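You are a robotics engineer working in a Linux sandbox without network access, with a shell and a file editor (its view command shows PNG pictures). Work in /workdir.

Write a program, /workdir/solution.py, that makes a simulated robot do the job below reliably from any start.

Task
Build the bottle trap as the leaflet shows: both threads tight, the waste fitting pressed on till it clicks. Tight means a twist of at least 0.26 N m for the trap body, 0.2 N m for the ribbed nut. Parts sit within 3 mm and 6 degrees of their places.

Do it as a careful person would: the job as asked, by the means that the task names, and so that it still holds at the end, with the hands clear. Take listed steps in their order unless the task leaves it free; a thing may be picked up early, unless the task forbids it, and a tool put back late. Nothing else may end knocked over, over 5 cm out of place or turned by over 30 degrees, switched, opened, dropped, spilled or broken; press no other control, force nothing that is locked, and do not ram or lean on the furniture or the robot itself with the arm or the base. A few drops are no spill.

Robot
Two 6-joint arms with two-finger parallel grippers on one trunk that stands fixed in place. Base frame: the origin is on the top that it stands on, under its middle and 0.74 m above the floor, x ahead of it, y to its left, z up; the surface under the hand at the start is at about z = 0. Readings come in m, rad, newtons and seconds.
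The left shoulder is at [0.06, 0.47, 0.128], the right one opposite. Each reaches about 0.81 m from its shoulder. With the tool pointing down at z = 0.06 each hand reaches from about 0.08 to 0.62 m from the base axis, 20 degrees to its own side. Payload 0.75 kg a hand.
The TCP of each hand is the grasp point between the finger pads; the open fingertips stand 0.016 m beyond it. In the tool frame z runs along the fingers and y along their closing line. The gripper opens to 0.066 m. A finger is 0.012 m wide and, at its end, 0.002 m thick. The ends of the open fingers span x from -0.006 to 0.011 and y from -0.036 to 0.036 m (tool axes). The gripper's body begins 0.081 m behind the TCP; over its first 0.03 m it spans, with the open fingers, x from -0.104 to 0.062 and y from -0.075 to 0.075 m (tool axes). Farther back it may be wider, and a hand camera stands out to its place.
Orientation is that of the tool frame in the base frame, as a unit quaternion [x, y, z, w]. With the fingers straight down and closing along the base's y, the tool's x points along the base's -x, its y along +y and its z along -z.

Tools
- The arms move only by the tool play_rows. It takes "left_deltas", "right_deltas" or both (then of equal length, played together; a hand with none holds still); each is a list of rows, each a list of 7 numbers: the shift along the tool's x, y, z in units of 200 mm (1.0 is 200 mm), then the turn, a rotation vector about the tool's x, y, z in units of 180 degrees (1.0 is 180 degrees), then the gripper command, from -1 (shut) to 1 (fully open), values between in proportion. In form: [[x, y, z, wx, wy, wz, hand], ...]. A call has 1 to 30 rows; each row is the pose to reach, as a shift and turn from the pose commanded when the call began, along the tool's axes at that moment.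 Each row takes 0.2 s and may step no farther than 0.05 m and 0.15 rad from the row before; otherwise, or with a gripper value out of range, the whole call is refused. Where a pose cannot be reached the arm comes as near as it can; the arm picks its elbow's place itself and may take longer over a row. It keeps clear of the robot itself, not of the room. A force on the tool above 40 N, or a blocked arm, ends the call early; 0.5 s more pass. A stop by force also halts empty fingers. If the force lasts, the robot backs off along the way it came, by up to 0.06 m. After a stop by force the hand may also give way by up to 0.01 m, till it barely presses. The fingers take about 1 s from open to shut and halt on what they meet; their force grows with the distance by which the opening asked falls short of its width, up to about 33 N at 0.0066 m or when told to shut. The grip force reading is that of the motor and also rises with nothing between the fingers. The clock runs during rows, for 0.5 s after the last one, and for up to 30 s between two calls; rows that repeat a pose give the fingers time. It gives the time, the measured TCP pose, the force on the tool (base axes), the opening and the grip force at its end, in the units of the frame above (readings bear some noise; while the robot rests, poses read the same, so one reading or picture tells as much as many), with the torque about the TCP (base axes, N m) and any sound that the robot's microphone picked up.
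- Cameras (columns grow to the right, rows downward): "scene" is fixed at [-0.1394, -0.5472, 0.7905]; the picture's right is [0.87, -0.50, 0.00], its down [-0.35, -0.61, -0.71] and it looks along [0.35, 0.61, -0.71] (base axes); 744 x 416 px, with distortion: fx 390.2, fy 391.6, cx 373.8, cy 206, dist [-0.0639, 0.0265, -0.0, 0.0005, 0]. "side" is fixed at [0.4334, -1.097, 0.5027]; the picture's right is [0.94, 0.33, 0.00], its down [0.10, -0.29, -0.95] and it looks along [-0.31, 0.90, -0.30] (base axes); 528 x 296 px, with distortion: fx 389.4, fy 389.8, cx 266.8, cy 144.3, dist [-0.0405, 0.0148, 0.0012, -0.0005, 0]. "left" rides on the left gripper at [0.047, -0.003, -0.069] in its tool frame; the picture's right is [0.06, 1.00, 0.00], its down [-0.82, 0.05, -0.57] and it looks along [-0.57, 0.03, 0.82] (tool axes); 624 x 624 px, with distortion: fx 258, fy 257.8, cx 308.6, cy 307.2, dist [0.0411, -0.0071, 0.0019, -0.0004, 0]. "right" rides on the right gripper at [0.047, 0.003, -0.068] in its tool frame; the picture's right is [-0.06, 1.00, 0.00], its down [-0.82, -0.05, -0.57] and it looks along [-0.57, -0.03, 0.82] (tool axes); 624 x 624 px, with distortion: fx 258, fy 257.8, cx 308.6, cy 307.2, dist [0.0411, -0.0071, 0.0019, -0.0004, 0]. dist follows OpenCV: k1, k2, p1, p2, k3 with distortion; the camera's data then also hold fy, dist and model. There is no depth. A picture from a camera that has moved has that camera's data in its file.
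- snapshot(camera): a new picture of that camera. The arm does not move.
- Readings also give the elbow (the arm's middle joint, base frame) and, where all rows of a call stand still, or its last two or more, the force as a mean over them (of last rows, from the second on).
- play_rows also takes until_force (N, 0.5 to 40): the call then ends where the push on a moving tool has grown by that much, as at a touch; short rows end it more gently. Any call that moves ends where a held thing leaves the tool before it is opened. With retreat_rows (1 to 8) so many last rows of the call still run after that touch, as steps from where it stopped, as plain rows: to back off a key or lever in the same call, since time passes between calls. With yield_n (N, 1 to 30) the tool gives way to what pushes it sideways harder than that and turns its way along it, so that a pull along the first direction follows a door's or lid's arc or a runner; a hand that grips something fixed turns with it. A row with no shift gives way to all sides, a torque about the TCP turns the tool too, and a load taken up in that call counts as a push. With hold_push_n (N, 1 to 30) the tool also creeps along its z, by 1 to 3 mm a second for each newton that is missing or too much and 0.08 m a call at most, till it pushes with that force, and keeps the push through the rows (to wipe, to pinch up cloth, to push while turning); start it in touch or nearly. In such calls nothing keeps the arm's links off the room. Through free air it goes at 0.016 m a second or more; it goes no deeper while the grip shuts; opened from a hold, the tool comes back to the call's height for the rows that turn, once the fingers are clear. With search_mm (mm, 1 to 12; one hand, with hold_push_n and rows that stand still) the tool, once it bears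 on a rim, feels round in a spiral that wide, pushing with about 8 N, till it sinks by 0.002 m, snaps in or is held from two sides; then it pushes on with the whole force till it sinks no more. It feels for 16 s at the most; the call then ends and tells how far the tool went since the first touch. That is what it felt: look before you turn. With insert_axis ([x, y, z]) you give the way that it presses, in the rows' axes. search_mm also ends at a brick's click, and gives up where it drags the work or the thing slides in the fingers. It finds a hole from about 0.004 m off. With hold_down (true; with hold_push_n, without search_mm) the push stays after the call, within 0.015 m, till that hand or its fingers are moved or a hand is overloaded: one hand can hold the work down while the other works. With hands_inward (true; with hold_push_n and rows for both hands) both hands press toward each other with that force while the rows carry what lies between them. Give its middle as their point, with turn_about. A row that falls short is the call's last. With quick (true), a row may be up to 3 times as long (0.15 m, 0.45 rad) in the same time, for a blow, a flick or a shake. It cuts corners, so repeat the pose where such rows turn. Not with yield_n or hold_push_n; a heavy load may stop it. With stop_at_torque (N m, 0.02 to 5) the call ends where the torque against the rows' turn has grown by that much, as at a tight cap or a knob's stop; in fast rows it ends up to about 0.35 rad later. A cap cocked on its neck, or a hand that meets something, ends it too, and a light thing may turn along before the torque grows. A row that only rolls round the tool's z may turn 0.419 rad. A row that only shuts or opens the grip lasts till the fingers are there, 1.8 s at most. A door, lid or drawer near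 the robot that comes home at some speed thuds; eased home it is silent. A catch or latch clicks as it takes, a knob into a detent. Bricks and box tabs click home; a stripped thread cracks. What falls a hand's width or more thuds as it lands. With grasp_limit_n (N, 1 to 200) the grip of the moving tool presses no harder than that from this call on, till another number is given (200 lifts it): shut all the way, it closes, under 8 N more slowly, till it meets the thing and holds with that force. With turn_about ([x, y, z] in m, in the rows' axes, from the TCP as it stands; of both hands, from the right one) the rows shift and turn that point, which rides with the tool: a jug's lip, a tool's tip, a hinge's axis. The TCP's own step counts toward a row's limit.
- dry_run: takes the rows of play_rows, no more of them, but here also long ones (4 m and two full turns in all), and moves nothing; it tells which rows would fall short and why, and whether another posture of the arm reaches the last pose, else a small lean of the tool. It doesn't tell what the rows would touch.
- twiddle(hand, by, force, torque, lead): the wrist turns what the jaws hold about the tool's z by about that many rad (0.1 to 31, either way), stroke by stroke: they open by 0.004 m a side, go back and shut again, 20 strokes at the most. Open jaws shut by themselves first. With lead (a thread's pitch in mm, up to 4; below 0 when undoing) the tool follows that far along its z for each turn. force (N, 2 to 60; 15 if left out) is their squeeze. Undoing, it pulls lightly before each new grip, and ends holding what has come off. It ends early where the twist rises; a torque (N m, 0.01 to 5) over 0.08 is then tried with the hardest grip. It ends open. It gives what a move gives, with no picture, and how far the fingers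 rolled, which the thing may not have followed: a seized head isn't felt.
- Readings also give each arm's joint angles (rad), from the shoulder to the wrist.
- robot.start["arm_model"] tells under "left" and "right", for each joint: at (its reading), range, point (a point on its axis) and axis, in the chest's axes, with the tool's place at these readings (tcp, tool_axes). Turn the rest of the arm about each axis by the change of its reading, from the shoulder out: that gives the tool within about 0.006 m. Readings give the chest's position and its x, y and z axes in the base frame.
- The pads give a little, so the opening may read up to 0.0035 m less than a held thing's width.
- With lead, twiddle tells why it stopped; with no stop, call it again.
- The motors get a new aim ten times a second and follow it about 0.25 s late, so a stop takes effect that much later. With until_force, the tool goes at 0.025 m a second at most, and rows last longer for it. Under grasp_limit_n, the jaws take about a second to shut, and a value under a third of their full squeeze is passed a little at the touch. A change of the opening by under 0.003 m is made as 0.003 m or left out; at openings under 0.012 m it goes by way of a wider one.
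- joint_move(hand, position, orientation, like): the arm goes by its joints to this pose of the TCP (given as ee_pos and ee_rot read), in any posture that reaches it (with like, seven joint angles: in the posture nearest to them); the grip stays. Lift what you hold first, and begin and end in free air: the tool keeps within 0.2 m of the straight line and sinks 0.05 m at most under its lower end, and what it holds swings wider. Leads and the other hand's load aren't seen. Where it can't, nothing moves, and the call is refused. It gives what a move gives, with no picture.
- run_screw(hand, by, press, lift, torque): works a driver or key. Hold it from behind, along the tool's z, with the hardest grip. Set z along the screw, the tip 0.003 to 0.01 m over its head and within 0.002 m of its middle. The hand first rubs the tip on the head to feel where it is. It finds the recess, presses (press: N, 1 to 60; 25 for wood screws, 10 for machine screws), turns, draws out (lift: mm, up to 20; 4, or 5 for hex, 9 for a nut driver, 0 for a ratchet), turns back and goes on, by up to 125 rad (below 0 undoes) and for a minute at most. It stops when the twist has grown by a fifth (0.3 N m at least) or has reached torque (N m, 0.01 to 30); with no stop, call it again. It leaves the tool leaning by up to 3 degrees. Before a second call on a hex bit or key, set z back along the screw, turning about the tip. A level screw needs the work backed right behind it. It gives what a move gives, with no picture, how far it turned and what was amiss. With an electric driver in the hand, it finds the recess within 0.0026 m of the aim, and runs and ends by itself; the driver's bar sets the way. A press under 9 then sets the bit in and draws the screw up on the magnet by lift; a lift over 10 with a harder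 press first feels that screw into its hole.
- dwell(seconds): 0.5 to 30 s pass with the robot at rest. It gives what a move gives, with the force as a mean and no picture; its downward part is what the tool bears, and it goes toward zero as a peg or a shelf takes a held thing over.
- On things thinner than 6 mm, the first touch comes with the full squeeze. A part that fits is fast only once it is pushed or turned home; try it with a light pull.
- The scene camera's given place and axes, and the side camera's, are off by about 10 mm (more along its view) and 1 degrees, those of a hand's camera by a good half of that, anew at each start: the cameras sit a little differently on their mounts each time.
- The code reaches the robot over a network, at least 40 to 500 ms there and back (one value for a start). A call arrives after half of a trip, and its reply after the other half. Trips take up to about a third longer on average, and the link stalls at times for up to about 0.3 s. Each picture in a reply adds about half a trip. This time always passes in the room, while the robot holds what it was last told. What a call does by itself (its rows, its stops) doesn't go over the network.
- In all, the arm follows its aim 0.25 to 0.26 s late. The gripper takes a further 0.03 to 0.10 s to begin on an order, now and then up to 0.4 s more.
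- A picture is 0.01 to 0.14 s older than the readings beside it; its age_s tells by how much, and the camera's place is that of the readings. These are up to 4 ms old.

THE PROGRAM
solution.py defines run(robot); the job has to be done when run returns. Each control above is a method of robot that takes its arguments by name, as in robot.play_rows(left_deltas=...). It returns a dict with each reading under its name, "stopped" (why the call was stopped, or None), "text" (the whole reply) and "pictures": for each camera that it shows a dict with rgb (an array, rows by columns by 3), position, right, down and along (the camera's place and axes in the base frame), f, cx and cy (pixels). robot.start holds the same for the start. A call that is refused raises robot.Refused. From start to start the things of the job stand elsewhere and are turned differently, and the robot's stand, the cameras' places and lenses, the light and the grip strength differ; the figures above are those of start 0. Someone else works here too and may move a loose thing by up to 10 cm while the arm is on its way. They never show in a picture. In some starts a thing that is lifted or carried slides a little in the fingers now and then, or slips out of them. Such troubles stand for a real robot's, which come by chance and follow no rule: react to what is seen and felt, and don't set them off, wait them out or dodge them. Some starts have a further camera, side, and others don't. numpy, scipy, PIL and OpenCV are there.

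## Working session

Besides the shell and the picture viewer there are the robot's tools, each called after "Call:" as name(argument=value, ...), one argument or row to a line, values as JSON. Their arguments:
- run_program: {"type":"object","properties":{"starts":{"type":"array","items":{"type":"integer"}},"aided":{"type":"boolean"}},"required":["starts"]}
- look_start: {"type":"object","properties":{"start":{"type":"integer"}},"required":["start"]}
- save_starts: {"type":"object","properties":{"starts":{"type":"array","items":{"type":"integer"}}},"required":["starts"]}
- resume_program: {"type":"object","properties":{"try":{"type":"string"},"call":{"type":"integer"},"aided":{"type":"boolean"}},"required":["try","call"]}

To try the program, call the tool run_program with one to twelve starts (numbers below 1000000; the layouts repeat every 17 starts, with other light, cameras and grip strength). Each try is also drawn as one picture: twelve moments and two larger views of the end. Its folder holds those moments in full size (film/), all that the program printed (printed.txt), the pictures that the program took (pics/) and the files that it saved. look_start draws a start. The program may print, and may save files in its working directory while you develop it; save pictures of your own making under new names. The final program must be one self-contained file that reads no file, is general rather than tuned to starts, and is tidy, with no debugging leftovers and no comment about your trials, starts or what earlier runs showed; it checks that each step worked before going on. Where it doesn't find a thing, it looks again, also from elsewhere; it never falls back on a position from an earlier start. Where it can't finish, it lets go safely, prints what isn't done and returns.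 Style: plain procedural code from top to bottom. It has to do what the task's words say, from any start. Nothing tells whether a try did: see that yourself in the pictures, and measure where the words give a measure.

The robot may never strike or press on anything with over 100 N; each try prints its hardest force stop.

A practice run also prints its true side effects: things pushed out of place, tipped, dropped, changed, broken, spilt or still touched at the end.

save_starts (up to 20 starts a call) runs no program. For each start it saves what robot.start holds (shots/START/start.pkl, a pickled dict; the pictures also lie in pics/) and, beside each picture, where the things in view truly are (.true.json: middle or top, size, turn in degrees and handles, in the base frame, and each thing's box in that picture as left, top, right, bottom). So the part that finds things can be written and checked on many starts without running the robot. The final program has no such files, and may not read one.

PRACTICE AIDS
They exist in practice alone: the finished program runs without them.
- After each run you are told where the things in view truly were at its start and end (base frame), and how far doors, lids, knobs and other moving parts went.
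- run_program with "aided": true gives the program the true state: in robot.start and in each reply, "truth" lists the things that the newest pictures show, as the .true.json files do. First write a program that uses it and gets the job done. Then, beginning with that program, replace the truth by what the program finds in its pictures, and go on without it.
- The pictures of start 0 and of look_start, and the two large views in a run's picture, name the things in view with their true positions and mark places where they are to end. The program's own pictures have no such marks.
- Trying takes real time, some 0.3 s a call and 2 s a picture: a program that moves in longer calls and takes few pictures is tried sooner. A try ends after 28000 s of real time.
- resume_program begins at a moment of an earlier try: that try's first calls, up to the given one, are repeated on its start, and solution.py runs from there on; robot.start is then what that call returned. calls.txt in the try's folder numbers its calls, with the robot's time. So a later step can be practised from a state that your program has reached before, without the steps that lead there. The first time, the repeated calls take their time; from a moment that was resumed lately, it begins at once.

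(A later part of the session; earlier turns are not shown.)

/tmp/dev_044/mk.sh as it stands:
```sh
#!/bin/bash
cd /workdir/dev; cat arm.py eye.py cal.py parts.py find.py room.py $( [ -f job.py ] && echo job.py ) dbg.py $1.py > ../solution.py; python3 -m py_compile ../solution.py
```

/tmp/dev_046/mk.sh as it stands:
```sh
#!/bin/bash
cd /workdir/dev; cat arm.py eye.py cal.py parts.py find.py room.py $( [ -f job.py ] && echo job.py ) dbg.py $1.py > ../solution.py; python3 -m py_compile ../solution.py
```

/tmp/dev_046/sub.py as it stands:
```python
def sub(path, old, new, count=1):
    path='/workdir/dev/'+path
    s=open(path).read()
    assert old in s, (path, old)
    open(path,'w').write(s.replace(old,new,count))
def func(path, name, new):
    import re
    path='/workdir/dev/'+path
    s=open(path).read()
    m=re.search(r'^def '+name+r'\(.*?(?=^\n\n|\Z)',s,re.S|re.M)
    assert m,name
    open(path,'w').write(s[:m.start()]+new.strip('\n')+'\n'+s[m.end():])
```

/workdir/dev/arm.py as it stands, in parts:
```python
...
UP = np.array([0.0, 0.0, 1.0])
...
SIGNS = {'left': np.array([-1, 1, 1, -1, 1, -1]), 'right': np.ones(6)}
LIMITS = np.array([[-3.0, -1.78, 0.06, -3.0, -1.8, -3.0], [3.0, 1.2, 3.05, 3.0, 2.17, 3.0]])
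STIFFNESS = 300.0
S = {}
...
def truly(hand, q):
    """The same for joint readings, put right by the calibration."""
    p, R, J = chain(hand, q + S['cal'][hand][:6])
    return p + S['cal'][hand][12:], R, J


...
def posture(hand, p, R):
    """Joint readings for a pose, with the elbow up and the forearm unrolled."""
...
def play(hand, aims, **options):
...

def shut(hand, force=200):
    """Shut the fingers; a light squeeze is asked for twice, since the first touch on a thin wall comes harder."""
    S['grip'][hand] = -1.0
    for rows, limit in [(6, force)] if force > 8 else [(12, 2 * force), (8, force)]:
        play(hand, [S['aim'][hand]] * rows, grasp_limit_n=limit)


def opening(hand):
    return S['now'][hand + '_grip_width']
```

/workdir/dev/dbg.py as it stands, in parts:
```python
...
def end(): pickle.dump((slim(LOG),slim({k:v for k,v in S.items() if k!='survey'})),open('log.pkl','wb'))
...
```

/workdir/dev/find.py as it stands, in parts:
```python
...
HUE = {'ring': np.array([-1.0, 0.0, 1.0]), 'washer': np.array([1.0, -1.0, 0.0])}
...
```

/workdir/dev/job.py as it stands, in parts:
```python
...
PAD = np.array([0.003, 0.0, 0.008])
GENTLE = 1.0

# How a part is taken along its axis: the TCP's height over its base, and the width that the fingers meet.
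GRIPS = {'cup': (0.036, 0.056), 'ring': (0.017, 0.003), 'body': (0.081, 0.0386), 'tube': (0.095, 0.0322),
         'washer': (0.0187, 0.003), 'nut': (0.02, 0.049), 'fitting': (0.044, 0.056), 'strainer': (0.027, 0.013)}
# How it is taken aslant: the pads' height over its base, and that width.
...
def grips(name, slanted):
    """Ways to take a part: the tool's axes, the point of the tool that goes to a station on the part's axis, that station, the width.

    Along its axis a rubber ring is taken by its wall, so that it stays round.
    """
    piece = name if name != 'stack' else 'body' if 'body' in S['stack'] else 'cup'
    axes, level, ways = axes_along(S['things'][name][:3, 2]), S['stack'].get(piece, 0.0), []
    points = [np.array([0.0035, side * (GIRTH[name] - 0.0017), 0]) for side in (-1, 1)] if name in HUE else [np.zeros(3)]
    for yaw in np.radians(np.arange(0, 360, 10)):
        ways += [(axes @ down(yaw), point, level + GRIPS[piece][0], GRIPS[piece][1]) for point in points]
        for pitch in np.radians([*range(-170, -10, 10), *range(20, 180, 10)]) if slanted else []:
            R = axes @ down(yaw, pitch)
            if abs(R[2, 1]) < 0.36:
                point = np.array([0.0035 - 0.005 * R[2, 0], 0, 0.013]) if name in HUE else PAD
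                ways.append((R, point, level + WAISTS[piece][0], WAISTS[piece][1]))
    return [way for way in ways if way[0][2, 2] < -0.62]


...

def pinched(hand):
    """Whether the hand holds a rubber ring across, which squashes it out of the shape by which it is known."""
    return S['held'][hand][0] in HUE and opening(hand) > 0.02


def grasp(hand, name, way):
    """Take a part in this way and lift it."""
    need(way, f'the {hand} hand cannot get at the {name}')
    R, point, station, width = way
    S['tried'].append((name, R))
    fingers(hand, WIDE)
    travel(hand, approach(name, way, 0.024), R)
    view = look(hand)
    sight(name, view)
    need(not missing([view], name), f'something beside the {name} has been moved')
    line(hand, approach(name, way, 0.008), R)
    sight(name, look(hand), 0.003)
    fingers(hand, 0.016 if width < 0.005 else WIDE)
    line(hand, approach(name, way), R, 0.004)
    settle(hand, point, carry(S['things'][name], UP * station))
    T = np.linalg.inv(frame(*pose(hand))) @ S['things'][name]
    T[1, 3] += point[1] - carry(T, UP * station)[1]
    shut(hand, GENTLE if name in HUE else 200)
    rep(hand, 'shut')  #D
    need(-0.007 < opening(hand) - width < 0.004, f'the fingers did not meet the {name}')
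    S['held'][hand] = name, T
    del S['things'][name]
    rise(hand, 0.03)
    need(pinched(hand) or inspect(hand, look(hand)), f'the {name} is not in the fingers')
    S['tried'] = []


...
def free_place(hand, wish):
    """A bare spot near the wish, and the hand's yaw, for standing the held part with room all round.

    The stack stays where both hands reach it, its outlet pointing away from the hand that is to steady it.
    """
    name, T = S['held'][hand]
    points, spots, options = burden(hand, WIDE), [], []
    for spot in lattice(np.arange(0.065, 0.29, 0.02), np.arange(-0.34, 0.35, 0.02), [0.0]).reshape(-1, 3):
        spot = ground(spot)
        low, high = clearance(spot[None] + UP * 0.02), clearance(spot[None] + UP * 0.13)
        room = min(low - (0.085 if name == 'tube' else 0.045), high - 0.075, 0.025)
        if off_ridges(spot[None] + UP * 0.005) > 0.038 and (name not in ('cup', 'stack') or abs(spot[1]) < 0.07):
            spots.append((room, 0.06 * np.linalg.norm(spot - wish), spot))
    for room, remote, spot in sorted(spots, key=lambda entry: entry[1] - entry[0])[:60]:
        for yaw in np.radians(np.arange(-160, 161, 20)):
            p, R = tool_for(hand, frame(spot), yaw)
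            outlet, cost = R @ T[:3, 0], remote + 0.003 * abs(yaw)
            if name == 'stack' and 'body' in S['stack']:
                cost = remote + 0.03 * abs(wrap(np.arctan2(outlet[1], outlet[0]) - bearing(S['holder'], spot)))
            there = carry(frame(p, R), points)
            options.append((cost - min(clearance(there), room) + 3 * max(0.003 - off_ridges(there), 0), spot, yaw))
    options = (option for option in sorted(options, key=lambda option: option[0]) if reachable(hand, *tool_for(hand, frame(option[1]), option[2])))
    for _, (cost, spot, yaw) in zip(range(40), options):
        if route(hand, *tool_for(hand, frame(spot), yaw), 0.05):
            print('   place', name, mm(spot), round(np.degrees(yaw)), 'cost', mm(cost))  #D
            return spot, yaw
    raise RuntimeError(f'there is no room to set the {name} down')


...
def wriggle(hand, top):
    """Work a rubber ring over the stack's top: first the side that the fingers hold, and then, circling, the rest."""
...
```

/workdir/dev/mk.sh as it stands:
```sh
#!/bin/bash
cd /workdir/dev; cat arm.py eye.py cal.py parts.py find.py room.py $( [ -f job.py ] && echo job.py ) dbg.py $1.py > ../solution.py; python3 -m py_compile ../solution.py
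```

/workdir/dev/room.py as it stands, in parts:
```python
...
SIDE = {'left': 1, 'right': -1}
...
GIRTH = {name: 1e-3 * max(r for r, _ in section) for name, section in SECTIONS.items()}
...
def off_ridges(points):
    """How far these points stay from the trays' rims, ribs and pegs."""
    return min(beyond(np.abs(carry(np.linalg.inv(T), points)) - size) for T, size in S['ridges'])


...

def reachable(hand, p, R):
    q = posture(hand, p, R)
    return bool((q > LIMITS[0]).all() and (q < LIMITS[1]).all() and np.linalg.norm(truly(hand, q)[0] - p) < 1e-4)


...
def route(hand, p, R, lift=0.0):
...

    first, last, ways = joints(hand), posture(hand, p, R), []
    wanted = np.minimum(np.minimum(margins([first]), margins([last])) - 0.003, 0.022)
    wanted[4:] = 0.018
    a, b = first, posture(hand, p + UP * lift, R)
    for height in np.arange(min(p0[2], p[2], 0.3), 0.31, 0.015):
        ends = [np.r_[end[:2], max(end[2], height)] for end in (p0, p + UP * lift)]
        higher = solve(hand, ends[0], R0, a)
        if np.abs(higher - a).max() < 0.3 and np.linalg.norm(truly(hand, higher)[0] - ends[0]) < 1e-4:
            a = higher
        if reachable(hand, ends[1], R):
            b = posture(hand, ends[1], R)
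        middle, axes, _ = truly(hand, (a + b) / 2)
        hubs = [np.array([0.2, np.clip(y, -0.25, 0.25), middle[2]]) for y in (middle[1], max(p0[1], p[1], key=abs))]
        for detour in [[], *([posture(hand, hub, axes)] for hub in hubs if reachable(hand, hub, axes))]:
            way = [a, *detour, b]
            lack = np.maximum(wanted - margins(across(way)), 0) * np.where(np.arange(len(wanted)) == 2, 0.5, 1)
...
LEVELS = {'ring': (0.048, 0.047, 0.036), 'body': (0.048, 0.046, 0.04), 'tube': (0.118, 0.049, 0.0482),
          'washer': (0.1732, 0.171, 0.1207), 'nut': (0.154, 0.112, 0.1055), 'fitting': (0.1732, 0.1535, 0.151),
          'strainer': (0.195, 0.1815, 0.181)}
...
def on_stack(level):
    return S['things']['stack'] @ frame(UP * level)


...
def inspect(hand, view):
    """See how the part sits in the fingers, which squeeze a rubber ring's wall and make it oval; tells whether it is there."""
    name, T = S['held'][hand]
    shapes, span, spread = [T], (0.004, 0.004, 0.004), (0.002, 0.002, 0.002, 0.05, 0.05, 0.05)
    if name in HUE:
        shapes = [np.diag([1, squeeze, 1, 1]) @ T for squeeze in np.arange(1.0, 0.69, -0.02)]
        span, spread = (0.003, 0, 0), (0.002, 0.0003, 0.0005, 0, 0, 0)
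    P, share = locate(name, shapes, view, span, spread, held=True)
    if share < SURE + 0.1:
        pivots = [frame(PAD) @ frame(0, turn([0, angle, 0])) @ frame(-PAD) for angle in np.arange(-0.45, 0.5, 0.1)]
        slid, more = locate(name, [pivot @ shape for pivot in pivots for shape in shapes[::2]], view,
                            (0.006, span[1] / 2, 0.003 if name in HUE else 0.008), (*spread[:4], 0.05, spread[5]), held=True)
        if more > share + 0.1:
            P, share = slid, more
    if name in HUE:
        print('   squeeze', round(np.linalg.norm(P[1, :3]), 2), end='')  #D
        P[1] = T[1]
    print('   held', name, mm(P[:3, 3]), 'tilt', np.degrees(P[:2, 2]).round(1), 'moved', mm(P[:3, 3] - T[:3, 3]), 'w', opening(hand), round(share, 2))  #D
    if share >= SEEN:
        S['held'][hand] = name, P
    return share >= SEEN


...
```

```bash
cp -r /workdir/dev /tmp/dev_049; cat > /tmp/ed1.py <<'E'
from sub import *
import re
sub('job.py',"GENTLE = 1.0","GENTLE = 1.5")
sub('job.py',"'ring': (0.017, 0.003)","'ring': (0.0165, 0.003)")
sub('job.py',"'washer': (0.0187, 0.003)","'washer': (0.0165, 0.038)")
sub('job.py',"Along its axis a rubber ring is taken by its wall, so that it stays round.","Along its axis the soft sealing ring is taken by its wall, so that it stays round.")
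sub('job.py',"""    points = [np.array([0.0035, side * (GIRTH[name] - 0.0017), 0]) for side in (-1, 1)] if name in HUE else [np.zeros(3)]
""","""    sides = (0.0017 - GIRTH[name], GIRTH[name] - 0.0017) if name == 'ring' else (0.0,)
    points = [np.array([0.0035 * (name in HUE), side, 0]) for side in sides]
""")
func('job.py','pinched','''
def pinched(hand):
    """Whether the hand holds the sealing ring across, which squashes it out of the shape by which it is known."""
    return S['held'][hand][0] == 'ring' and opening(hand) > 0.02
''')
sub('job.py',"shut(hand, GENTLE if name in HUE else 200)","shut(hand, GENTLE if name in HUE and width > 0.005 else 200)")
func('arm.py','shut','''
def shut(hand, force=200):
    S['grip'][hand] = -1.0
    play(hand, [S['aim'][hand]] * (6 if force > 8 else 14), grasp_limit_n=force)
''')
s=open('job.py').read()
m=re.search(r'^def wriggle\(.*?\n\n\n',s,re.S|re.M); open('job.py','w').write(s[:m.start()]+s[m.end():])
sub('job.py',"""        if name in HUE:
            return wriggle(hand, on_stack(entry)[:3, 3])
""","")
sub('room.py',"'washer': (0.1732, 0.171, 0.1207)","'washer': (0.1732, 0.1225, 0.1207)")
# route
sub('arm.py',"[-3.0, -1.78, 0.06,","[-3.0, -1.78, 0.42,")
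func('room.py','reachable','''
def reaches(hand, q, p):
    return bool((q > LIMITS[0]).all() and (q < LIMITS[1]).all() and np.linalg.norm(truly(hand, q)[0] - p) < 1e-4)


def reachable(hand, p, R):
    return reaches(hand, posture(hand, p, R), p)
''')
sub('room.py',"if np.abs(higher - a).max() < 0.3 and np.linalg.norm(truly(hand, higher)[0] - ends[0]) < 1e-4:","if np.abs(higher - a).max() < 0.3 and reaches(hand, higher, ends[0]):")
sub('room.py',"def reaches(","def attains(");sub('room.py',"return reaches(","return attains(");sub('room.py',"and reaches(","and attains(")
# free_place
sub('job.py',"""        if off_ridges(spot[None] + UP * 0.005) > 0.038 and (name not in ('cup', 'stack') or abs(spot[1]) < 0.07):
""","""        region = SIDE[hand] * (spot[1] - S['bench'][1]) > 0.08 if SIDE[hand] * wish[1] > 0.05 else abs(spot[1]) < 0.07
        if region and room > -0.03 and off_ridges(spot[None] + UP * 0.005) > 0.038:
""")
sub('job.py',"""    The stack stays where both hands reach it, its outlet pointing away from the hand that is to steady it.""","""    The spot lies well to the hand's own side if the wish does, and else where both hands reach it.
    The stack's outlet is to point away from the hand that steadies it.""")
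E
cd /workdir/dev; PYTHONPATH=. python3 /tmp/ed1.py; cat > e1.py <<'E'
E
sed -n 1,60p /tmp/t2.py; cat > e1.py <<'E'
def pick():
    import re
    return {'36':367}
E
grep -n "def resume" -A6 dbg.py; head -3 ../runs/049_start36/calls.txt; ls ../runs/049_start36
```

```text
exec(open('/workdir/dev/base.py').read()); exec(open('/workdir/dev/job.py').read())
def route(hand,p,R,lift=0): return reachable(hand,p,R) and reachable(hand,p+UP*lift,R)
for run in sorted(glob.glob('/workdir/runs/046_*')):
    run=os.path.basename(run); L=lg(run,'0'); S.update(tried=[],stack={},held={},bench=BENCH); note_ridges(); print(run)
    th=S['things']; S['holder']=nearest_hand(th['tube'][:3,3])
    for name in ('cup','ring','body'):
        h=nearest_hand(th[name][:3,3]); t=time.process_time()
        if name=='cup' or th[name][2,2]<0.9:
            way,b=best_grip(h,name,True,GRIPS)
            if b=='tube':
                T=th.pop('tube'); S['held'][h]='tube',frame(UP*0.095,down(0)); t=time.process_time(); spot,_=free_place(h,BENCH+[0.1,SIDE[h]*0.2,0]); print('cpu',round(time.process_time()-t,1)); S['held']={}; th['tube']=frame(spot)
                way,b=best_grip(h,name,True,GRIPS)
            if name=='body':
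                R,pt,st,w=way; T=th.pop('body'); S['held'][h]='body',np.linalg.inv(frame(carry(T,UP*st)-R@pt,R))@T; t=time.process_time(); free_place(h,BENCH+[0.06,SIDE[h]*0.1,0]); print('cpu',round(time.process_time()-t,1)); S['held']={}; th['body']=T
        if name=='cup': th['stack']=frame(BENCH); S['stack']={}; join('cup',0)
        else: join(name,LEVELS[name][2])
        del th[name]
61:def resume(run_,tag,first):
62-    global wake
63-    RUN[0]=run_
64-    def wake(robot): S.update(tried=[],bench=BENCH); restore(robot,run_,tag); S['step']=first; old_state()
65-def old_state():
66-    if 'ridges' not in S:
67-        now=S['things']; S['things']=pickle.load(open(glob.glob(f'/workdir/runs/{RUN[0]}/state_0.pkl')[0],'rb'))[0]['things']; note_ridges(); S['things']=now
1 0.8 s joint_move
2 3.8 s play_rows
3 4.6 s joint_move
calls.txt
film
film.png
log.pkl
log.txt
pics
printed.txt
solution.py
```

```bash
cd /workdir; dev/mk.sh e0
```

```text
(no output)
```

Call:
run_program(
  starts=[52,54,57,60],
  aided=true,
)

```text
start 52: the program ran to its end; ended at 1083 s after 701 calls; force stops 0; side effects: none; picture: runs/050_start52/film.png
truly, at the start (base frame, m): sediment cup middle [0.13, 0.022, 0.024], turned -118.0 degrees; sealing ring middle [0.088, 0.196, 0.014], turned -75.0 degrees; dip tube middle [0.266, 0.191, 0.067], turned 166.0 degrees; rubber washer middle [0.072, -0.211, 0.015], turned -75.0 degrees; waste strainer middle [0.185, -0.273, 0.021], turned -108.0 degrees; trap body middle [0.173, 0.246, 0.043], turned -75.0 degrees; ribbed nut middle [0.103, -0.291, 0.017], turned -75.0 degrees; waste fitting middle [0.199, -0.183, 0.027], turned -75.0 degrees; trap leaflet middle [0.481, -0.027, 0.133], turned -92.0 degrees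; trap parts tray middle [0.156, 0.213, 0.009], turned -75.0 degrees; waste parts tray middle [0.151, -0.237, 0.007], turned -75.0 degrees
truly, at the end (base frame, m): sediment cup middle [0.165, 0.002, 0.024], turned -57.0 degrees; sealing ring middle [0.164, 0.002, 0.038], turned 7.0 degrees; dip tube middle [0.164, 0.002, 0.111], turned -129.0 degrees; rubber washer middle [0.165, 0.002, 0.124], turned -174.0 degrees; waste strainer middle [0.164, 0.003, 0.198], turned 180.0 degrees; trap body middle [0.166, -0.012, 0.079], turned -85.0 degrees; ribbed nut middle [0.165, 0.002, 0.119], turned -162.0 degrees; waste fitting middle [0.164, 0.002, 0.174], turned -147.0 degrees; waste parts tray middle [0.151, -0.237, 0.007], turned -75.0 degrees; trap parts tray middle [0.156, 0.213, 0.009], turned -75.0 degrees
The bottle trap is built.
cpu 57

start 54: the program ran to its end; ended at 1070 s after 661 calls; force stops 3, the hardest at 56 N; side effects: none; picture: runs/050_start54/film.png
truly, at the start (base frame, m): sediment cup middle [0.106, -0.006, 0.024], turned -86.0 degrees; sealing ring middle [0.061, 0.189, 0.014], turned -81.0 degrees; dip tube middle [0.171, 0.171, 0.067], turned -161.0 degrees; rubber washer middle [0.066, -0.211, 0.015], turned -92.0 degrees; waste strainer middle [0.188, -0.305, 0.021], turned -92.0 degrees; trap body middle [0.223, 0.265, 0.029], turned 82.0 degrees; ribbed nut middle [0.153, -0.24, 0.017], turned 167.0 degrees; waste fitting middle [0.244, -0.23, 0.027], turned -68.0 degrees; waste parts tray middle [0.134, -0.258, 0.007], turned -92.0 degrees; trap parts tray middle [0.13, 0.201, 0.009], turned -81.0 degrees; trap leaflet middle [0.478, -0.049, 0.133], turned -77.0 degrees
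truly, at the end (base frame, m): sediment cup middle [0.17, 0.0, 0.024], turned 21.0 degrees; sealing ring middle [0.17, 0.0, 0.038], turned 79.0 degrees; dip tube middle [0.171, 0.0, 0.111], turned -88.0 degrees; rubber washer middle [0.172, 0.001, 0.17], turned -151.0 degrees; waste strainer middle [0.187, -0.305, 0.021], turned -92.0 degrees; trap body middle [0.168, -0.013, 0.079], turned -100.0 degrees; ribbed nut middle [0.152, -0.239, 0.017], turned 166.0 degrees; waste fitting middle [0.243, -0.23, 0.027], turned -68.0 degrees; waste parts tray middle [0.133, -0.258, 0.007], turned -92.0 degrees; trap parts tray middle [0.13, 0.201, 0.009], turned -80.0 degrees
Trouble: the left arm was stopped: stopped in row 4 (left hand): the force on the tool passed its li
Trouble: the left arm was stopped: stopped in row 3 (left hand): the force on the tool passed its li
Trouble: the left arm was stopped: stopped in row 3 (left hand): the force on the tool passed its li
Trouble: the fingers did not meet the washer
Trouble: the washer is not in the fingers
Trouble: the washer is not where it was
Trouble: the fingers did not meet the washer
Trouble: the washer is not home
Not done: the washer, the ribbed nut, the waste fitting, the strainer, the last check
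cpu 67

start 57: the program ran to its end; ended at 1125 s after 721 calls; force stops 0; side effects: none; picture: runs/050_start57/film.png
truly, at the start (base frame, m): sediment cup middle [0.152, 0.042, 0.024], turned 77.0 degrees; sealing ring middle [0.173, -0.212, 0.014], turned 98.0 degrees; dip tube middle [0.098, -0.276, 0.067], turned 26.0 degrees; rubber washer middle [0.201, 0.234, 0.015], turned 100.0 degrees; waste strainer middle [0.039, 0.291, 0.021], turned -111.0 degrees; trap body middle [-0.004, -0.268, 0.031], turned -160.0 degrees; ribbed nut middle [0.188, 0.304, 0.017], turned -167.0 degrees; waste fitting middle [0.129, 0.218, 0.027], turned 1.0 degrees; waste parts tray middle [0.125, 0.267, 0.007], turned 100.0 degrees; trap parts tray middle [0.104, -0.222, 0.009], turned 98.0 degrees
truly, at the end (base frame, m): sediment cup middle [0.169, 0.0, 0.024], turned -56.0 degrees; sealing ring middle [0.169, 0.001, 0.038], turned 14.0 degrees; dip tube middle [0.169, 0.0, 0.111], turned -59.0 degrees; rubber washer middle [0.169, 0.0, 0.124], turned 96.0 degrees; waste strainer middle [0.169, 0.001, 0.198], turned 2.0 degrees; trap body middle [0.171, 0.013, 0.079], turned 82.0 degrees; ribbed nut middle [0.169, 0.0, 0.119], turned -109.0 degrees; waste fitting middle [0.169, 0.0, 0.174], turned 92.0 degrees; waste parts tray middle [0.124, 0.267, 0.007], turned 100.0 degrees; trap parts tray middle [0.104, -0.222, 0.009], turned 98.0 degrees
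The bottle trap is built.
cpu 71

start 60: the program ran to its end; ended at 1022 s after 625 calls; force stops 3, the hardest at 66 N; side effects: trap body is still touched; picture: runs/050_start60/film.png
truly, at the start (base frame, m): sediment cup middle [0.109, 0.035, 0.024], turned -104.0 degrees; sealing ring middle [0.083, 0.255, 0.014], turned -83.0 degrees; dip tube middle [0.193, 0.188, 0.067], turned 114.0 degrees; rubber washer middle [0.058, -0.183, 0.015], turned -84.0 degrees; waste strainer middle [0.218, -0.205, 0.021], turned 175.0 degrees; trap body middle [0.24, 0.295, 0.029], turned 66.0 degrees; ribbed nut middle [0.108, -0.291, 0.017], turned 112.0 degrees; waste fitting middle [0.13, -0.15, 0.027], turned 163.0 degrees; trap leaflet middle [0.452, 0.114, 0.133], turned -93.0 degrees; trap parts tray middle [0.152, 0.263, 0.009], turned -83.0 degrees; waste parts tray middle [0.132, -0.22, 0.007], turned -84.0 degrees
truly, at the end (base frame, m): sediment cup middle [0.184, -0.257, 0.031], turned -145.0 degrees; sealing ring middle [0.186, -0.256, 0.045], turned 18.0 degrees; dip tube middle [0.19, -0.248, 0.117], turned 168.0 degrees; rubber washer middle [0.191, -0.248, 0.13], turned -164.0 degrees; waste strainer middle [0.218, -0.204, 0.021], turned 175.0 degrees; trap body middle [0.187, -0.264, 0.087], turned -97.0 degrees; ribbed nut middle [0.108, -0.291, 0.017], turned 112.0 degrees; waste fitting middle [0.131, -0.15, 0.027], turned 163.0 degrees; waste parts tray middle [0.132, -0.22, 0.007], turned -84.0 degrees; trap parts tray middle [0.152, 0.263, 0.009], turned -83.0 degrees; trap leaflet middle [0.452, 0.114, 0.133], turned -93.0 degrees
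Trouble: the washer is not home
Trouble: the washer is not home
Trouble: the washer is not in the fingers
Trouble: the right arm was stopped: stopped in row 7 (right hand): the force on the tool passed its 
Trouble: the right arm was stopped: stopped in row 3 (right hand): the force on the tool passed its 
Trouble: the right arm was stopped: stopped in row 3 (right hand): the force on the tool passed its 
Not done: the washer, the ribbed nut, the waste fitting, the strainer, the last check
cpu 81
```

```bash
cd /workdir; sed -n '/CHECKPOINT 3/,$p' runs/050_start54/log.txt | cut -c1-230 | head -120
```

```text
CHECKPOINT 3 call 365 sim 570 14:13:50
   grip left tube yaw 0 z [ 0.  0. -1.] pitch 0 cost 0.0 None
   grip left tube yaw 0 z [ 0.  0. -1.] pitch 0 cost 0.0 None
   sight tube [167.2 171.9   4.2] moved [-0.  -0.4 -0.1] tilt [0. 0.] 0.68
   sight tube [167.1 172.    4.2] moved [-0.1  0.1  0. ] tilt [0. 0.] 0.72
#383 592s shut left p [167.5 172.   99. ] z [-0.3 -0. ] q5 0.11 F [1.7, -2.6, 0.4] T [0.14, 0.14, 0.02] w 0.0307 g 32.9
   held tube [-0.6  0.4 94.4] tilt [ 0.1 -0.2] moved [-0.7  0.1 -0.3] w 0.0307 0.61
   held tube [-0.3 -0.1 94.3] tilt [0. 0.] moved [ 0.3 -0.5 -0.1] w 0.0307 0.72
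   sight stack [165.1   1.3   0.3] moved [-0.1 -0.2 -0. ] tilt [0. 0.] 0.59
   TRUTH tube [0.169, 0.0, 0.183] yaw -78.0 tilt 0 [0.121, 0.246] 
   TRUTH cup [0.17, 0.0, 0.024] yaw 26.0 tilt 0 [0.0, 0.048] 
   entered -0.5 60.5
   rests 0.4
#400 619s  left p [164.9   1.6 144. ] z [-0.2  0.1] q5 -1.47 F [4.5, -22.7, 2.8] T [0.36, 0.0, 0.04] w 0.0307 g 32.8
   sight stack [164.9   1.9   0.2] moved [-0.3  0.6 -0.2] tilt [0. 0.] 0.67
   gauge tube [165.    1.6  47.7] moved [ 0.1 -0.2 -1.5] 0.77 False
   TRUTH tube [0.169, 0.001, 0.111] yaw -78.0 tilt 0 [0.048, 0.173] 
   TRUTH cup [0.169, 0.0, 0.024] yaw 26.0 tilt 0 [0.0, 0.048] 
CHECKPOINT 4 call 408 sim 631 14:14:50
   grip right washer yaw 0 z [ 0.  0. -1.] pitch 0 cost 0.0 None
   side [165.    1.7  -1.4] moved [ 0.1 -0.2 -1.5] tilt [-0.1 -0.2] 0.74 room 15.0
   side miss [-0.9 -0.1 -1. ]
#421 657s steady left p [165.1   0.2  83. ] z [ 12.4 -55.9] q5 0.1 F [-0.3, 0.8, 0.3] T [0.01, 0.0, -0.07] w 0.0521 g 33.6
   grip right washer yaw 0 z [ 0.  0. -1.] pitch 0 cost 0.0 None
   sight washer [  60.1 -209.7   11.8] moved [-0.3  0.2  0. ] tilt [0. 0.] 0.78
   sight washer [  59.9 -209.9   11.7] moved [-0.2 -0.2 -0.1] tilt [0. 0.] 0.78
#433 674s shut right p [  59.8 -207.3   26.4] z [-0.1 -0.1] q5 -0.05 F [1.0, 4.5, 5.6] T [-0.34, 0.04, -0.09] w 0.0523 g 3.3
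Trouble: the fingers did not meet the washer
      at <lambda> > drop_in > bring > grasp > need call 433
   grip right washer yaw 30 z [ 0.  0. -1.] pitch 0 cost 1.0 None
   side [165.1   2.4  -1.3] moved [ 0.2  0.5 -1.5] tilt [-0.1 -0.2] 0.75 room 15.0
   side miss [-2.2 -0.6 -1. ]
#455 719s steady left p [165.8   1.2  81.8] z [ 12.6 -55.9] q5 0.1 F [-0.1, -2.8, 0.1] T [0.44, 0.11, 0.06] w 0.0523 g 32.7
   grip right washer yaw 30 z [ 0.  0. -1.] pitch 0 cost 1.0 None
   sight washer [  59.2 -210.    11.7] moved [-0.6 -0.1 -0. ] tilt [0. 0.] 0.78
   sight washer [  59.3 -209.9   11.8] moved [0.  0.1 0.1] tilt [0. 0.] 0.75
#469 743s shut right p [  57.8 -206.7   28.1] z [-0.3  0.2] q5 -0.58 F [-1.2, 3.8, 0.6] T [-0.35, -0.1, 0.1] w 0.0418 g 2.0
   squeeze 0.7   held washer [ 5.9 -0.  15.9] tilt [-0.2  0.1] moved [ 3.  0. -0.] w 0.0 0.27
Trouble: the washer is not in the fingers
      at <lambda> > drop_in > bring > grasp > need call 472
   squeeze 0.72   held washer [ 8.2 -0.  18.5] tilt [3.1 0.1] moved [5.3 0.  2.6] w 0.0 0.34
   place washer [  65. -300.    4.] 0 cost -14.7
   squeeze 0.82   held washer [10.7 -0.  18.5] tilt [3.1 0.1] moved [ 2.5  0.  -0. ] w 0.0 0.09
   grip right washer yaw -28 z [-0.  0. -1.] pitch 0 cost 10.0 None
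   side [165.9   1.8  -0.8] moved [ 1.1 -0.1 -1. ] tilt [-0.1  0. ] 0.74 room 15.0
   side miss [-0.9 -0.1 -1.6]
#506 809s steady left p [166.4  -0.   83.7] z [ 12.3 -56. ] q5 0.1 F [-1.7, 3.0, 3.0] T [0.43, 0.14, 0.07] w 0.0521 g 33.1
   grip right washer yaw -28 z [-0.  0. -1.] pitch 0 cost 10.0 None
   sight washer [  63.9 -296.6    4. ] moved [-1.2  6.2  0. ] tilt [0. 0.] 0.15
Trouble: the washer is not where it was
      at <lambda> > drop_in > bring > grasp > sight > need call 513
  sought washer [  59.2 -212.2    8.8] 0.97 0.62 6
   TRUTH washer [0.065, -0.211, 0.015] yaw -92.0 tilt 0 [0.012, 0.018] 
   grip right washer yaw -3 z [-0.011 -0.223 -0.975] pitch 0 cost 12.0 None
   side [166.1   1.8  -1.2] moved [ 1.2 -0.1 -1.4] tilt [-0.2 -0.2] 0.77 room 15.0
   side miss [-1.2 -0.1 -0.7]
#560 898s steady left p [166.    0.8  82.8] z [ 12.5 -55.9] q5 0.1 F [-0.1, 1.4, -0.2] T [0.06, -0.02, -0.06] w 0.0521 g 33.4
   grip right washer yaw -3 z [-0.011 -0.223 -0.975] pitch 0 cost 12.0 None
   sight washer [  59.1 -210.5    9.7] moved [-0.1  1.7  0.9] tilt [ 0.2 10.8] 0.46
   sight washer [  59.3 -210.4   10. ] moved [0.1 0.1 0.3] tilt [0.1 8.3] 0.54
#574 918s shut right p [  59.8 -204.    26. ] z [ -0.6 -13. ] q5 -0.02 F [0.8, -3.1, -0.3] T [0.05, -0.05, 0.05] w 0.0521 g 3.7
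Trouble: the fingers did not meet the washer
      at <lambda> > drop_in > bring > grasp > need call 574
   grip right washer yaw -51 z [-0.002 -0.145 -0.989] pitch 0 cost 7.9 None
   side [166.3   1.4  -1.2] moved [ 1.5 -0.4 -1.3] tilt [-0.2 -0.1] 0.75 room 15.0
   side miss [ 0.   0.  -0.9]
#598 966s steady left p [166.1   0.3  83.7] z [ 12. -56.] q5 0.1 F [1.1, 1.4, 0.4] T [0.3, 0.07, -0.04] w 0.0523 g 33.0
   grip right washer yaw -51 z [-0.002 -0.145 -0.989] pitch 0 cost 7.9 None
   sight washer [  60.  -209.3   10.9] moved [0.7 1.1 0.9] tilt [-1.4  4.8] 0.69
   sight washer [  59.7 -208.8   11.2] moved [-0.3  0.4  0.3] tilt [-1.6  1.1] 0.83
#614 991s shut right p [  62.8 -206.1   27.5] z [-0.4 -8.8] q5 0.82 F [0.4, 1.8, 0.1] T [-0.34, 0.05, -0.02] w 0.0326 g 3.2
   squeeze 0.86   held washer [ 2.1  1.4 15.8] tilt [ 6.6 -4.9] moved [0.7 0.  0.2] w 0.0324 0.79
   squeeze 0.86   held washer [ 2.   1.4 16. ] tilt [ 6.6 -4.9] moved [-0.1  0.   0.2] w 0.0324 0.7
   sight stack [165.7   0.6   0.2] moved [ 0.8 -1.3 -0. ] tilt [-0.  0.] 0.53
   TRUTH washer [0.17, -0.001, 0.181] yaw -145.0 tilt 0 [0.178, 0.184] 
   TRUTH cup [0.17, 0.0, 0.024] yaw 21.0 tilt 0 [0.0, 0.048] 
   TRUTH tube [0.17, 0.0, 0.111] yaw -83.0 tilt 0 [0.048, 0.173] 
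   entered -0.1 42.6
   rests 0.4
#635 1023s  right p [168.2   1.3 138.8] z [-7.6 -3. ] q5 1.46 F [0.9, 3.1, 1.0] T [0.02, 0.13, -0.01] w 0.0317 g 0.8
   sight stack [165.8   0.6   0. ] moved [ 0.1  0.  -0.1] tilt [-0.1  0.1] 0.55
   gauge washer [165.7   1.1 118.4] moved [ 0.2  0.3 -2.3] 0.59 False
   TRUTH washer [0.172, 0.001, 0.17] yaw -151.0 tilt 24 [0.157, 0.182] 
   TRUTH cup [0.17, 0.0, 0.024] yaw 21.0 tilt 0 [0.0, 0.048] 
   sight stack [165.5   0.2  -0. ] moved [-0.3 -0.5 -0.1] tilt [-0.1  0.1] 0.56
   gauge washer [165.3   0.3 122. ] moved [-0.  -0.   1.3] 0.53 False
   TRUTH washer [0.172, 0.001, 0.17] yaw -151.0 tilt 24 [0.157, 0.182] 
   TRUTH cup [0.17, 0.0, 0.024] yaw 21.0 tilt 0 [0.0, 0.048] 
   sight stack [166.7   1.1  -0.2] moved [ 1.2  1.  -0.1] tilt [-0.4 -0.1] 0.5
   gauge washer [166.1   1.1 117.5] moved [ 0.3  0.1 -3. ] 0.55 False
   TRUTH washer [0.172, 0.001, 0.17] yaw -151.0 tilt 24 [0.157, 0.182] 
   TRUTH cup [0.17, 0.0, 0.024] yaw 21.0 tilt 0 [0.0, 0.048] 
Trouble: the washer is not home
      at <lambda> > drop_in > confirm call 653
Not done: the washer, the ribbed nut, the waste fitting, the strainer, the last check
cpu 67
```

```bash
cd /workdir; sed -n '/CHECKPOINT 4/,$p' runs/050_start60/log.txt | cut -c1-230 | head -120
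```

```text
CHECKPOINT 4 call 396 sim 628 14:15:33
   grip right washer yaw -41 z [ 0.  0. -1.] pitch 0 cost 1.4 None
   side [164.4  -0.3   1.1] moved [-0.   0.3  0.9] tilt [-0.2  0. ] 0.65 room 15.0
   side miss [-1.6 -0.4 -1.3]
#410 656s steady left p [164.8  -1.8  84.1] z [ 12.5 -55.9] q5 0.03 F [-1.2, 3.0, -0.5] T [-0.3, -0.1, -0.05] w 0.0519 g 33.0
   grip right washer yaw -41 z [ 0.  0. -1.] pitch 0 cost 1.4 None
   sight washer [  57.1 -180.9   12.4] moved [ 0.7  1.  -0.1] tilt [0. 0.] 0.76
   sight washer [  57.2 -180.8   12.4] moved [ 0.1  0.1 -0.1] tilt [0. 0.] 0.77
#423 676s shut right p [  60.  -177.6   29.1] z [0.4 0. ] q5 0.7 F [0.9, 1.3, 1.1] T [0.13, 0.08, 0.0] w 0.0348 g 1.7
   squeeze 0.94   held washer [ 3.6  0.  16.6] tilt [-0.  -0.1] moved [-0.2  0.   0.3] w 0.0348 0.7
   squeeze 0.96   held washer [ 2.   0.  19.1] tilt [ 5.3 -0.1] moved [-1.7  0.   2.5] w 0.0348 0.61
   sight stack [164.9  -4.4   0.1] moved [ 0.5 -3.7 -0.1] tilt [ 0.5 -0. ] 0.48
   TRUTH washer [0.163, -0.005, 0.183] yaw -147.0 tilt 6 [0.177, 0.188] 
   TRUTH cup [0.165, -0.005, 0.024] yaw -129.0 tilt 0 [0.0, 0.048] 
   TRUTH tube [0.165, -0.005, 0.111] yaw -175.0 tilt 0 [0.048, 0.173] 
   entered 0.8 43.5
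   rests 0.8
#439 700s  right p [170.2  -5.4 142.2] z [-5.5  1.2] q5 1.5 F [0.4, 1.4, -2.0] T [0.15, 0.07, -0.04] w 0.0374 g 3.0
   sight stack [164.8  -4.7   0.1] moved [-0.1 -0.3 -0. ] tilt [0.2 0.1] 0.53
   gauge washer [165.   -4.5 116. ] moved [-0.2 -0.1 -4.8] 0.69 True
   TRUTH washer [0.164, -0.006, 0.124] yaw -147.0 tilt 0 [0.121, 0.127] 
   TRUTH cup [0.165, -0.005, 0.024] yaw -129.0 tilt 0 [0.0, 0.048] 
   sight stack [164.5  -4.6   0.1] moved [-0.3  0.1  0. ] tilt [0.2 0.1] 0.6
   gauge washer [164.6  -4.7 116.3] moved [-0.3 -0.3 -4.5] 0.6 True
   TRUTH washer [0.164, -0.006, 0.124] yaw -147.0 tilt 0 [0.121, 0.127] 
   TRUTH cup [0.165, -0.005, 0.024] yaw -129.0 tilt 0 [0.0, 0.048] 
   sight stack [164.3  -4.9  -0. ] moved [-0.2 -0.3 -0.1] tilt [0.4 0.1] 0.56
   gauge washer [165.   -4.9 115.9] moved [-0.1 -0.3 -4.8] 0.61 True
   TRUTH washer [0.164, -0.006, 0.124] yaw -147.0 tilt 0 [0.121, 0.127] 
   TRUTH cup [0.165, -0.005, 0.024] yaw -129.0 tilt 0 [0.0, 0.048] 
Trouble: the washer is not home
      at <lambda> > drop_in > confirm call 457
  sought washer [164.3  -6.7 111.2] 0.92 0.45 5
   TRUTH washer [0.164, -0.006, 0.124] yaw -147.0 tilt 0 [0.121, 0.127] 
  sought washer [164.1  -4.9 119.1] 0.98 0.58 10
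   TRUTH washer [0.164, -0.006, 0.124] yaw -147.0 tilt 0 [0.121, 0.127] 
   side [164.1  -1.4   1. ] moved [-0.2  3.5  1. ] tilt [ 0.1 -0.1] 0.69 room 15.0
   side miss [-2.6  0.  -1. ]
#522 850s steady left p [164.6  -3.   83.5] z [ 12.4 -55.9] q5 0.04 F [-1.2, 1.8, 0.3] T [-0.36, -0.1, -0.03] w 0.0521 g 32.9
   sight stack [164.8  -5.4   0. ] moved [ 0.5 -0.5  0. ] tilt [0.2 0. ] 0.57
   gauge washer [165.   -5.3 117.9] moved [-0.2  0.  -1.2] 0.69 True
   TRUTH washer [0.164, -0.007, 0.124] yaw -147.0 tilt 0 [0.121, 0.127] 
   TRUTH cup [0.165, -0.006, 0.024] yaw -129.0 tilt 0 [0.0, 0.048] 
   sight stack [164.1  -5.6   0.1] moved [-0.7 -0.2  0. ] tilt [0.3 0.1] 0.6
   gauge washer [164.4  -5.8 117.6] moved [-0.3 -0.5 -1.5] 0.66 True
   TRUTH washer [0.164, -0.007, 0.124] yaw -147.0 tilt 0 [0.121, 0.127] 
   TRUTH cup [0.165, -0.006, 0.024] yaw -129.0 tilt 0 [0.0, 0.048] 
   sight stack [165.   -5.6  -0.1] moved [ 0.9 -0.  -0.1] tilt [ 0.3 -0. ] 0.56
   gauge washer [165.4  -6.  115.5] moved [-0.2 -0.3 -3.6] 0.59 True
   TRUTH washer [0.164, -0.007, 0.124] yaw -147.0 tilt 0 [0.121, 0.127] 
   TRUTH cup [0.165, -0.006, 0.024] yaw -129.0 tilt 0 [0.0, 0.048] 
Trouble: the washer is not home
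      at <lambda> > drop_in > confirm call 538
  sought washer [163.8  -7.3 108.3] 0.94 0.38 5
   TRUTH washer [0.164, -0.007, 0.124] yaw -147.0 tilt 0 [0.121, 0.127] 
  sought washer [164.6  -5.1 113.6] 1.0 0.57 10
   TRUTH washer [0.164, -0.007, 0.124] yaw -147.0 tilt 0 [0.121, 0.127] 
   grip right washer yaw -2 z [ 0.067  0.066 -0.996] pitch 0 cost 15.9 None
   grip right washer yaw -2 z [ 0.067  0.066 -0.996] pitch 0 cost 15.9 None
   sight washer [166.9  -4.5 113.6] moved [2.3 0.6 0. ] tilt [-4.3 -3.8] 0.47
   sight washer [166.   -4.5 113.7] moved [-0.8 -0.   0.1] tilt [-3.5 -4.2] 0.46
#608 1000s shut right p [166.   -2.6 126.9] z [3.5 3.4] q5 0.07 F [-1.1, -6.0, 0.5] T [0.44, 0.17, 0.03] w 0.0387 g 3.6
   squeeze 1.0   held washer [ 0.6  0.1 15.8] tilt [ 0.7 -0.4] moved [-2.4  0.   0.1] w 0.0387 0.26
Trouble: the washer is not in the fingers
      at <lambda> > drop_in > bring > make_ready > shift > grasp > need call 611
   place washer [ 185. -260.    4.] 0 cost 3.6
   ! 617 play_rows stopped in row 7 (right hand): the force on the tool passed its limit at 48 N (the readings are from after the stop); the commanded pose is now the measured one
Trouble: the right arm was stopped: stopped in row 7 (right hand): the force on the tool passed its limit at 48 N (the readings are from after the stop); the commanded pose is now the measured one
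      at back_off > set_down > travel > line > follow > play call 617
   place washer [ 185. -260.    4.] 0 cost 3.6
   ! 621 play_rows stopped in row 3 (right hand): the force on the tool passed its limit at 49 N (the readings are from after the stop); the commanded pose is now the measured one
Trouble: the right arm was stopped: stopped in row 3 (right hand): the force on the tool passed its limit at 49 N (the readings are from after the stop); the commanded pose is now the measured one
      at back_off > set_down > travel > swing > follow > play call 621
   place washer [ 185. -260.    4.] 0 cost 3.6
   ! 625 play_rows stopped in row 3 (right hand): the force on the tool passed its limit at 66 N (the readings are from after the stop); the commanded pose is now the measured one
Trouble: the right arm was stopped: stopped in row 3 (right hand): the force on the tool passed its limit at 66 N (the readings are from after the stop); the commanded pose is now the measured one
      at back_off > set_down > travel > swing > follow > play call 625
Not done: the washer, the ribbed nut, the waste fitting, the strainer, the last check
cpu 81
```

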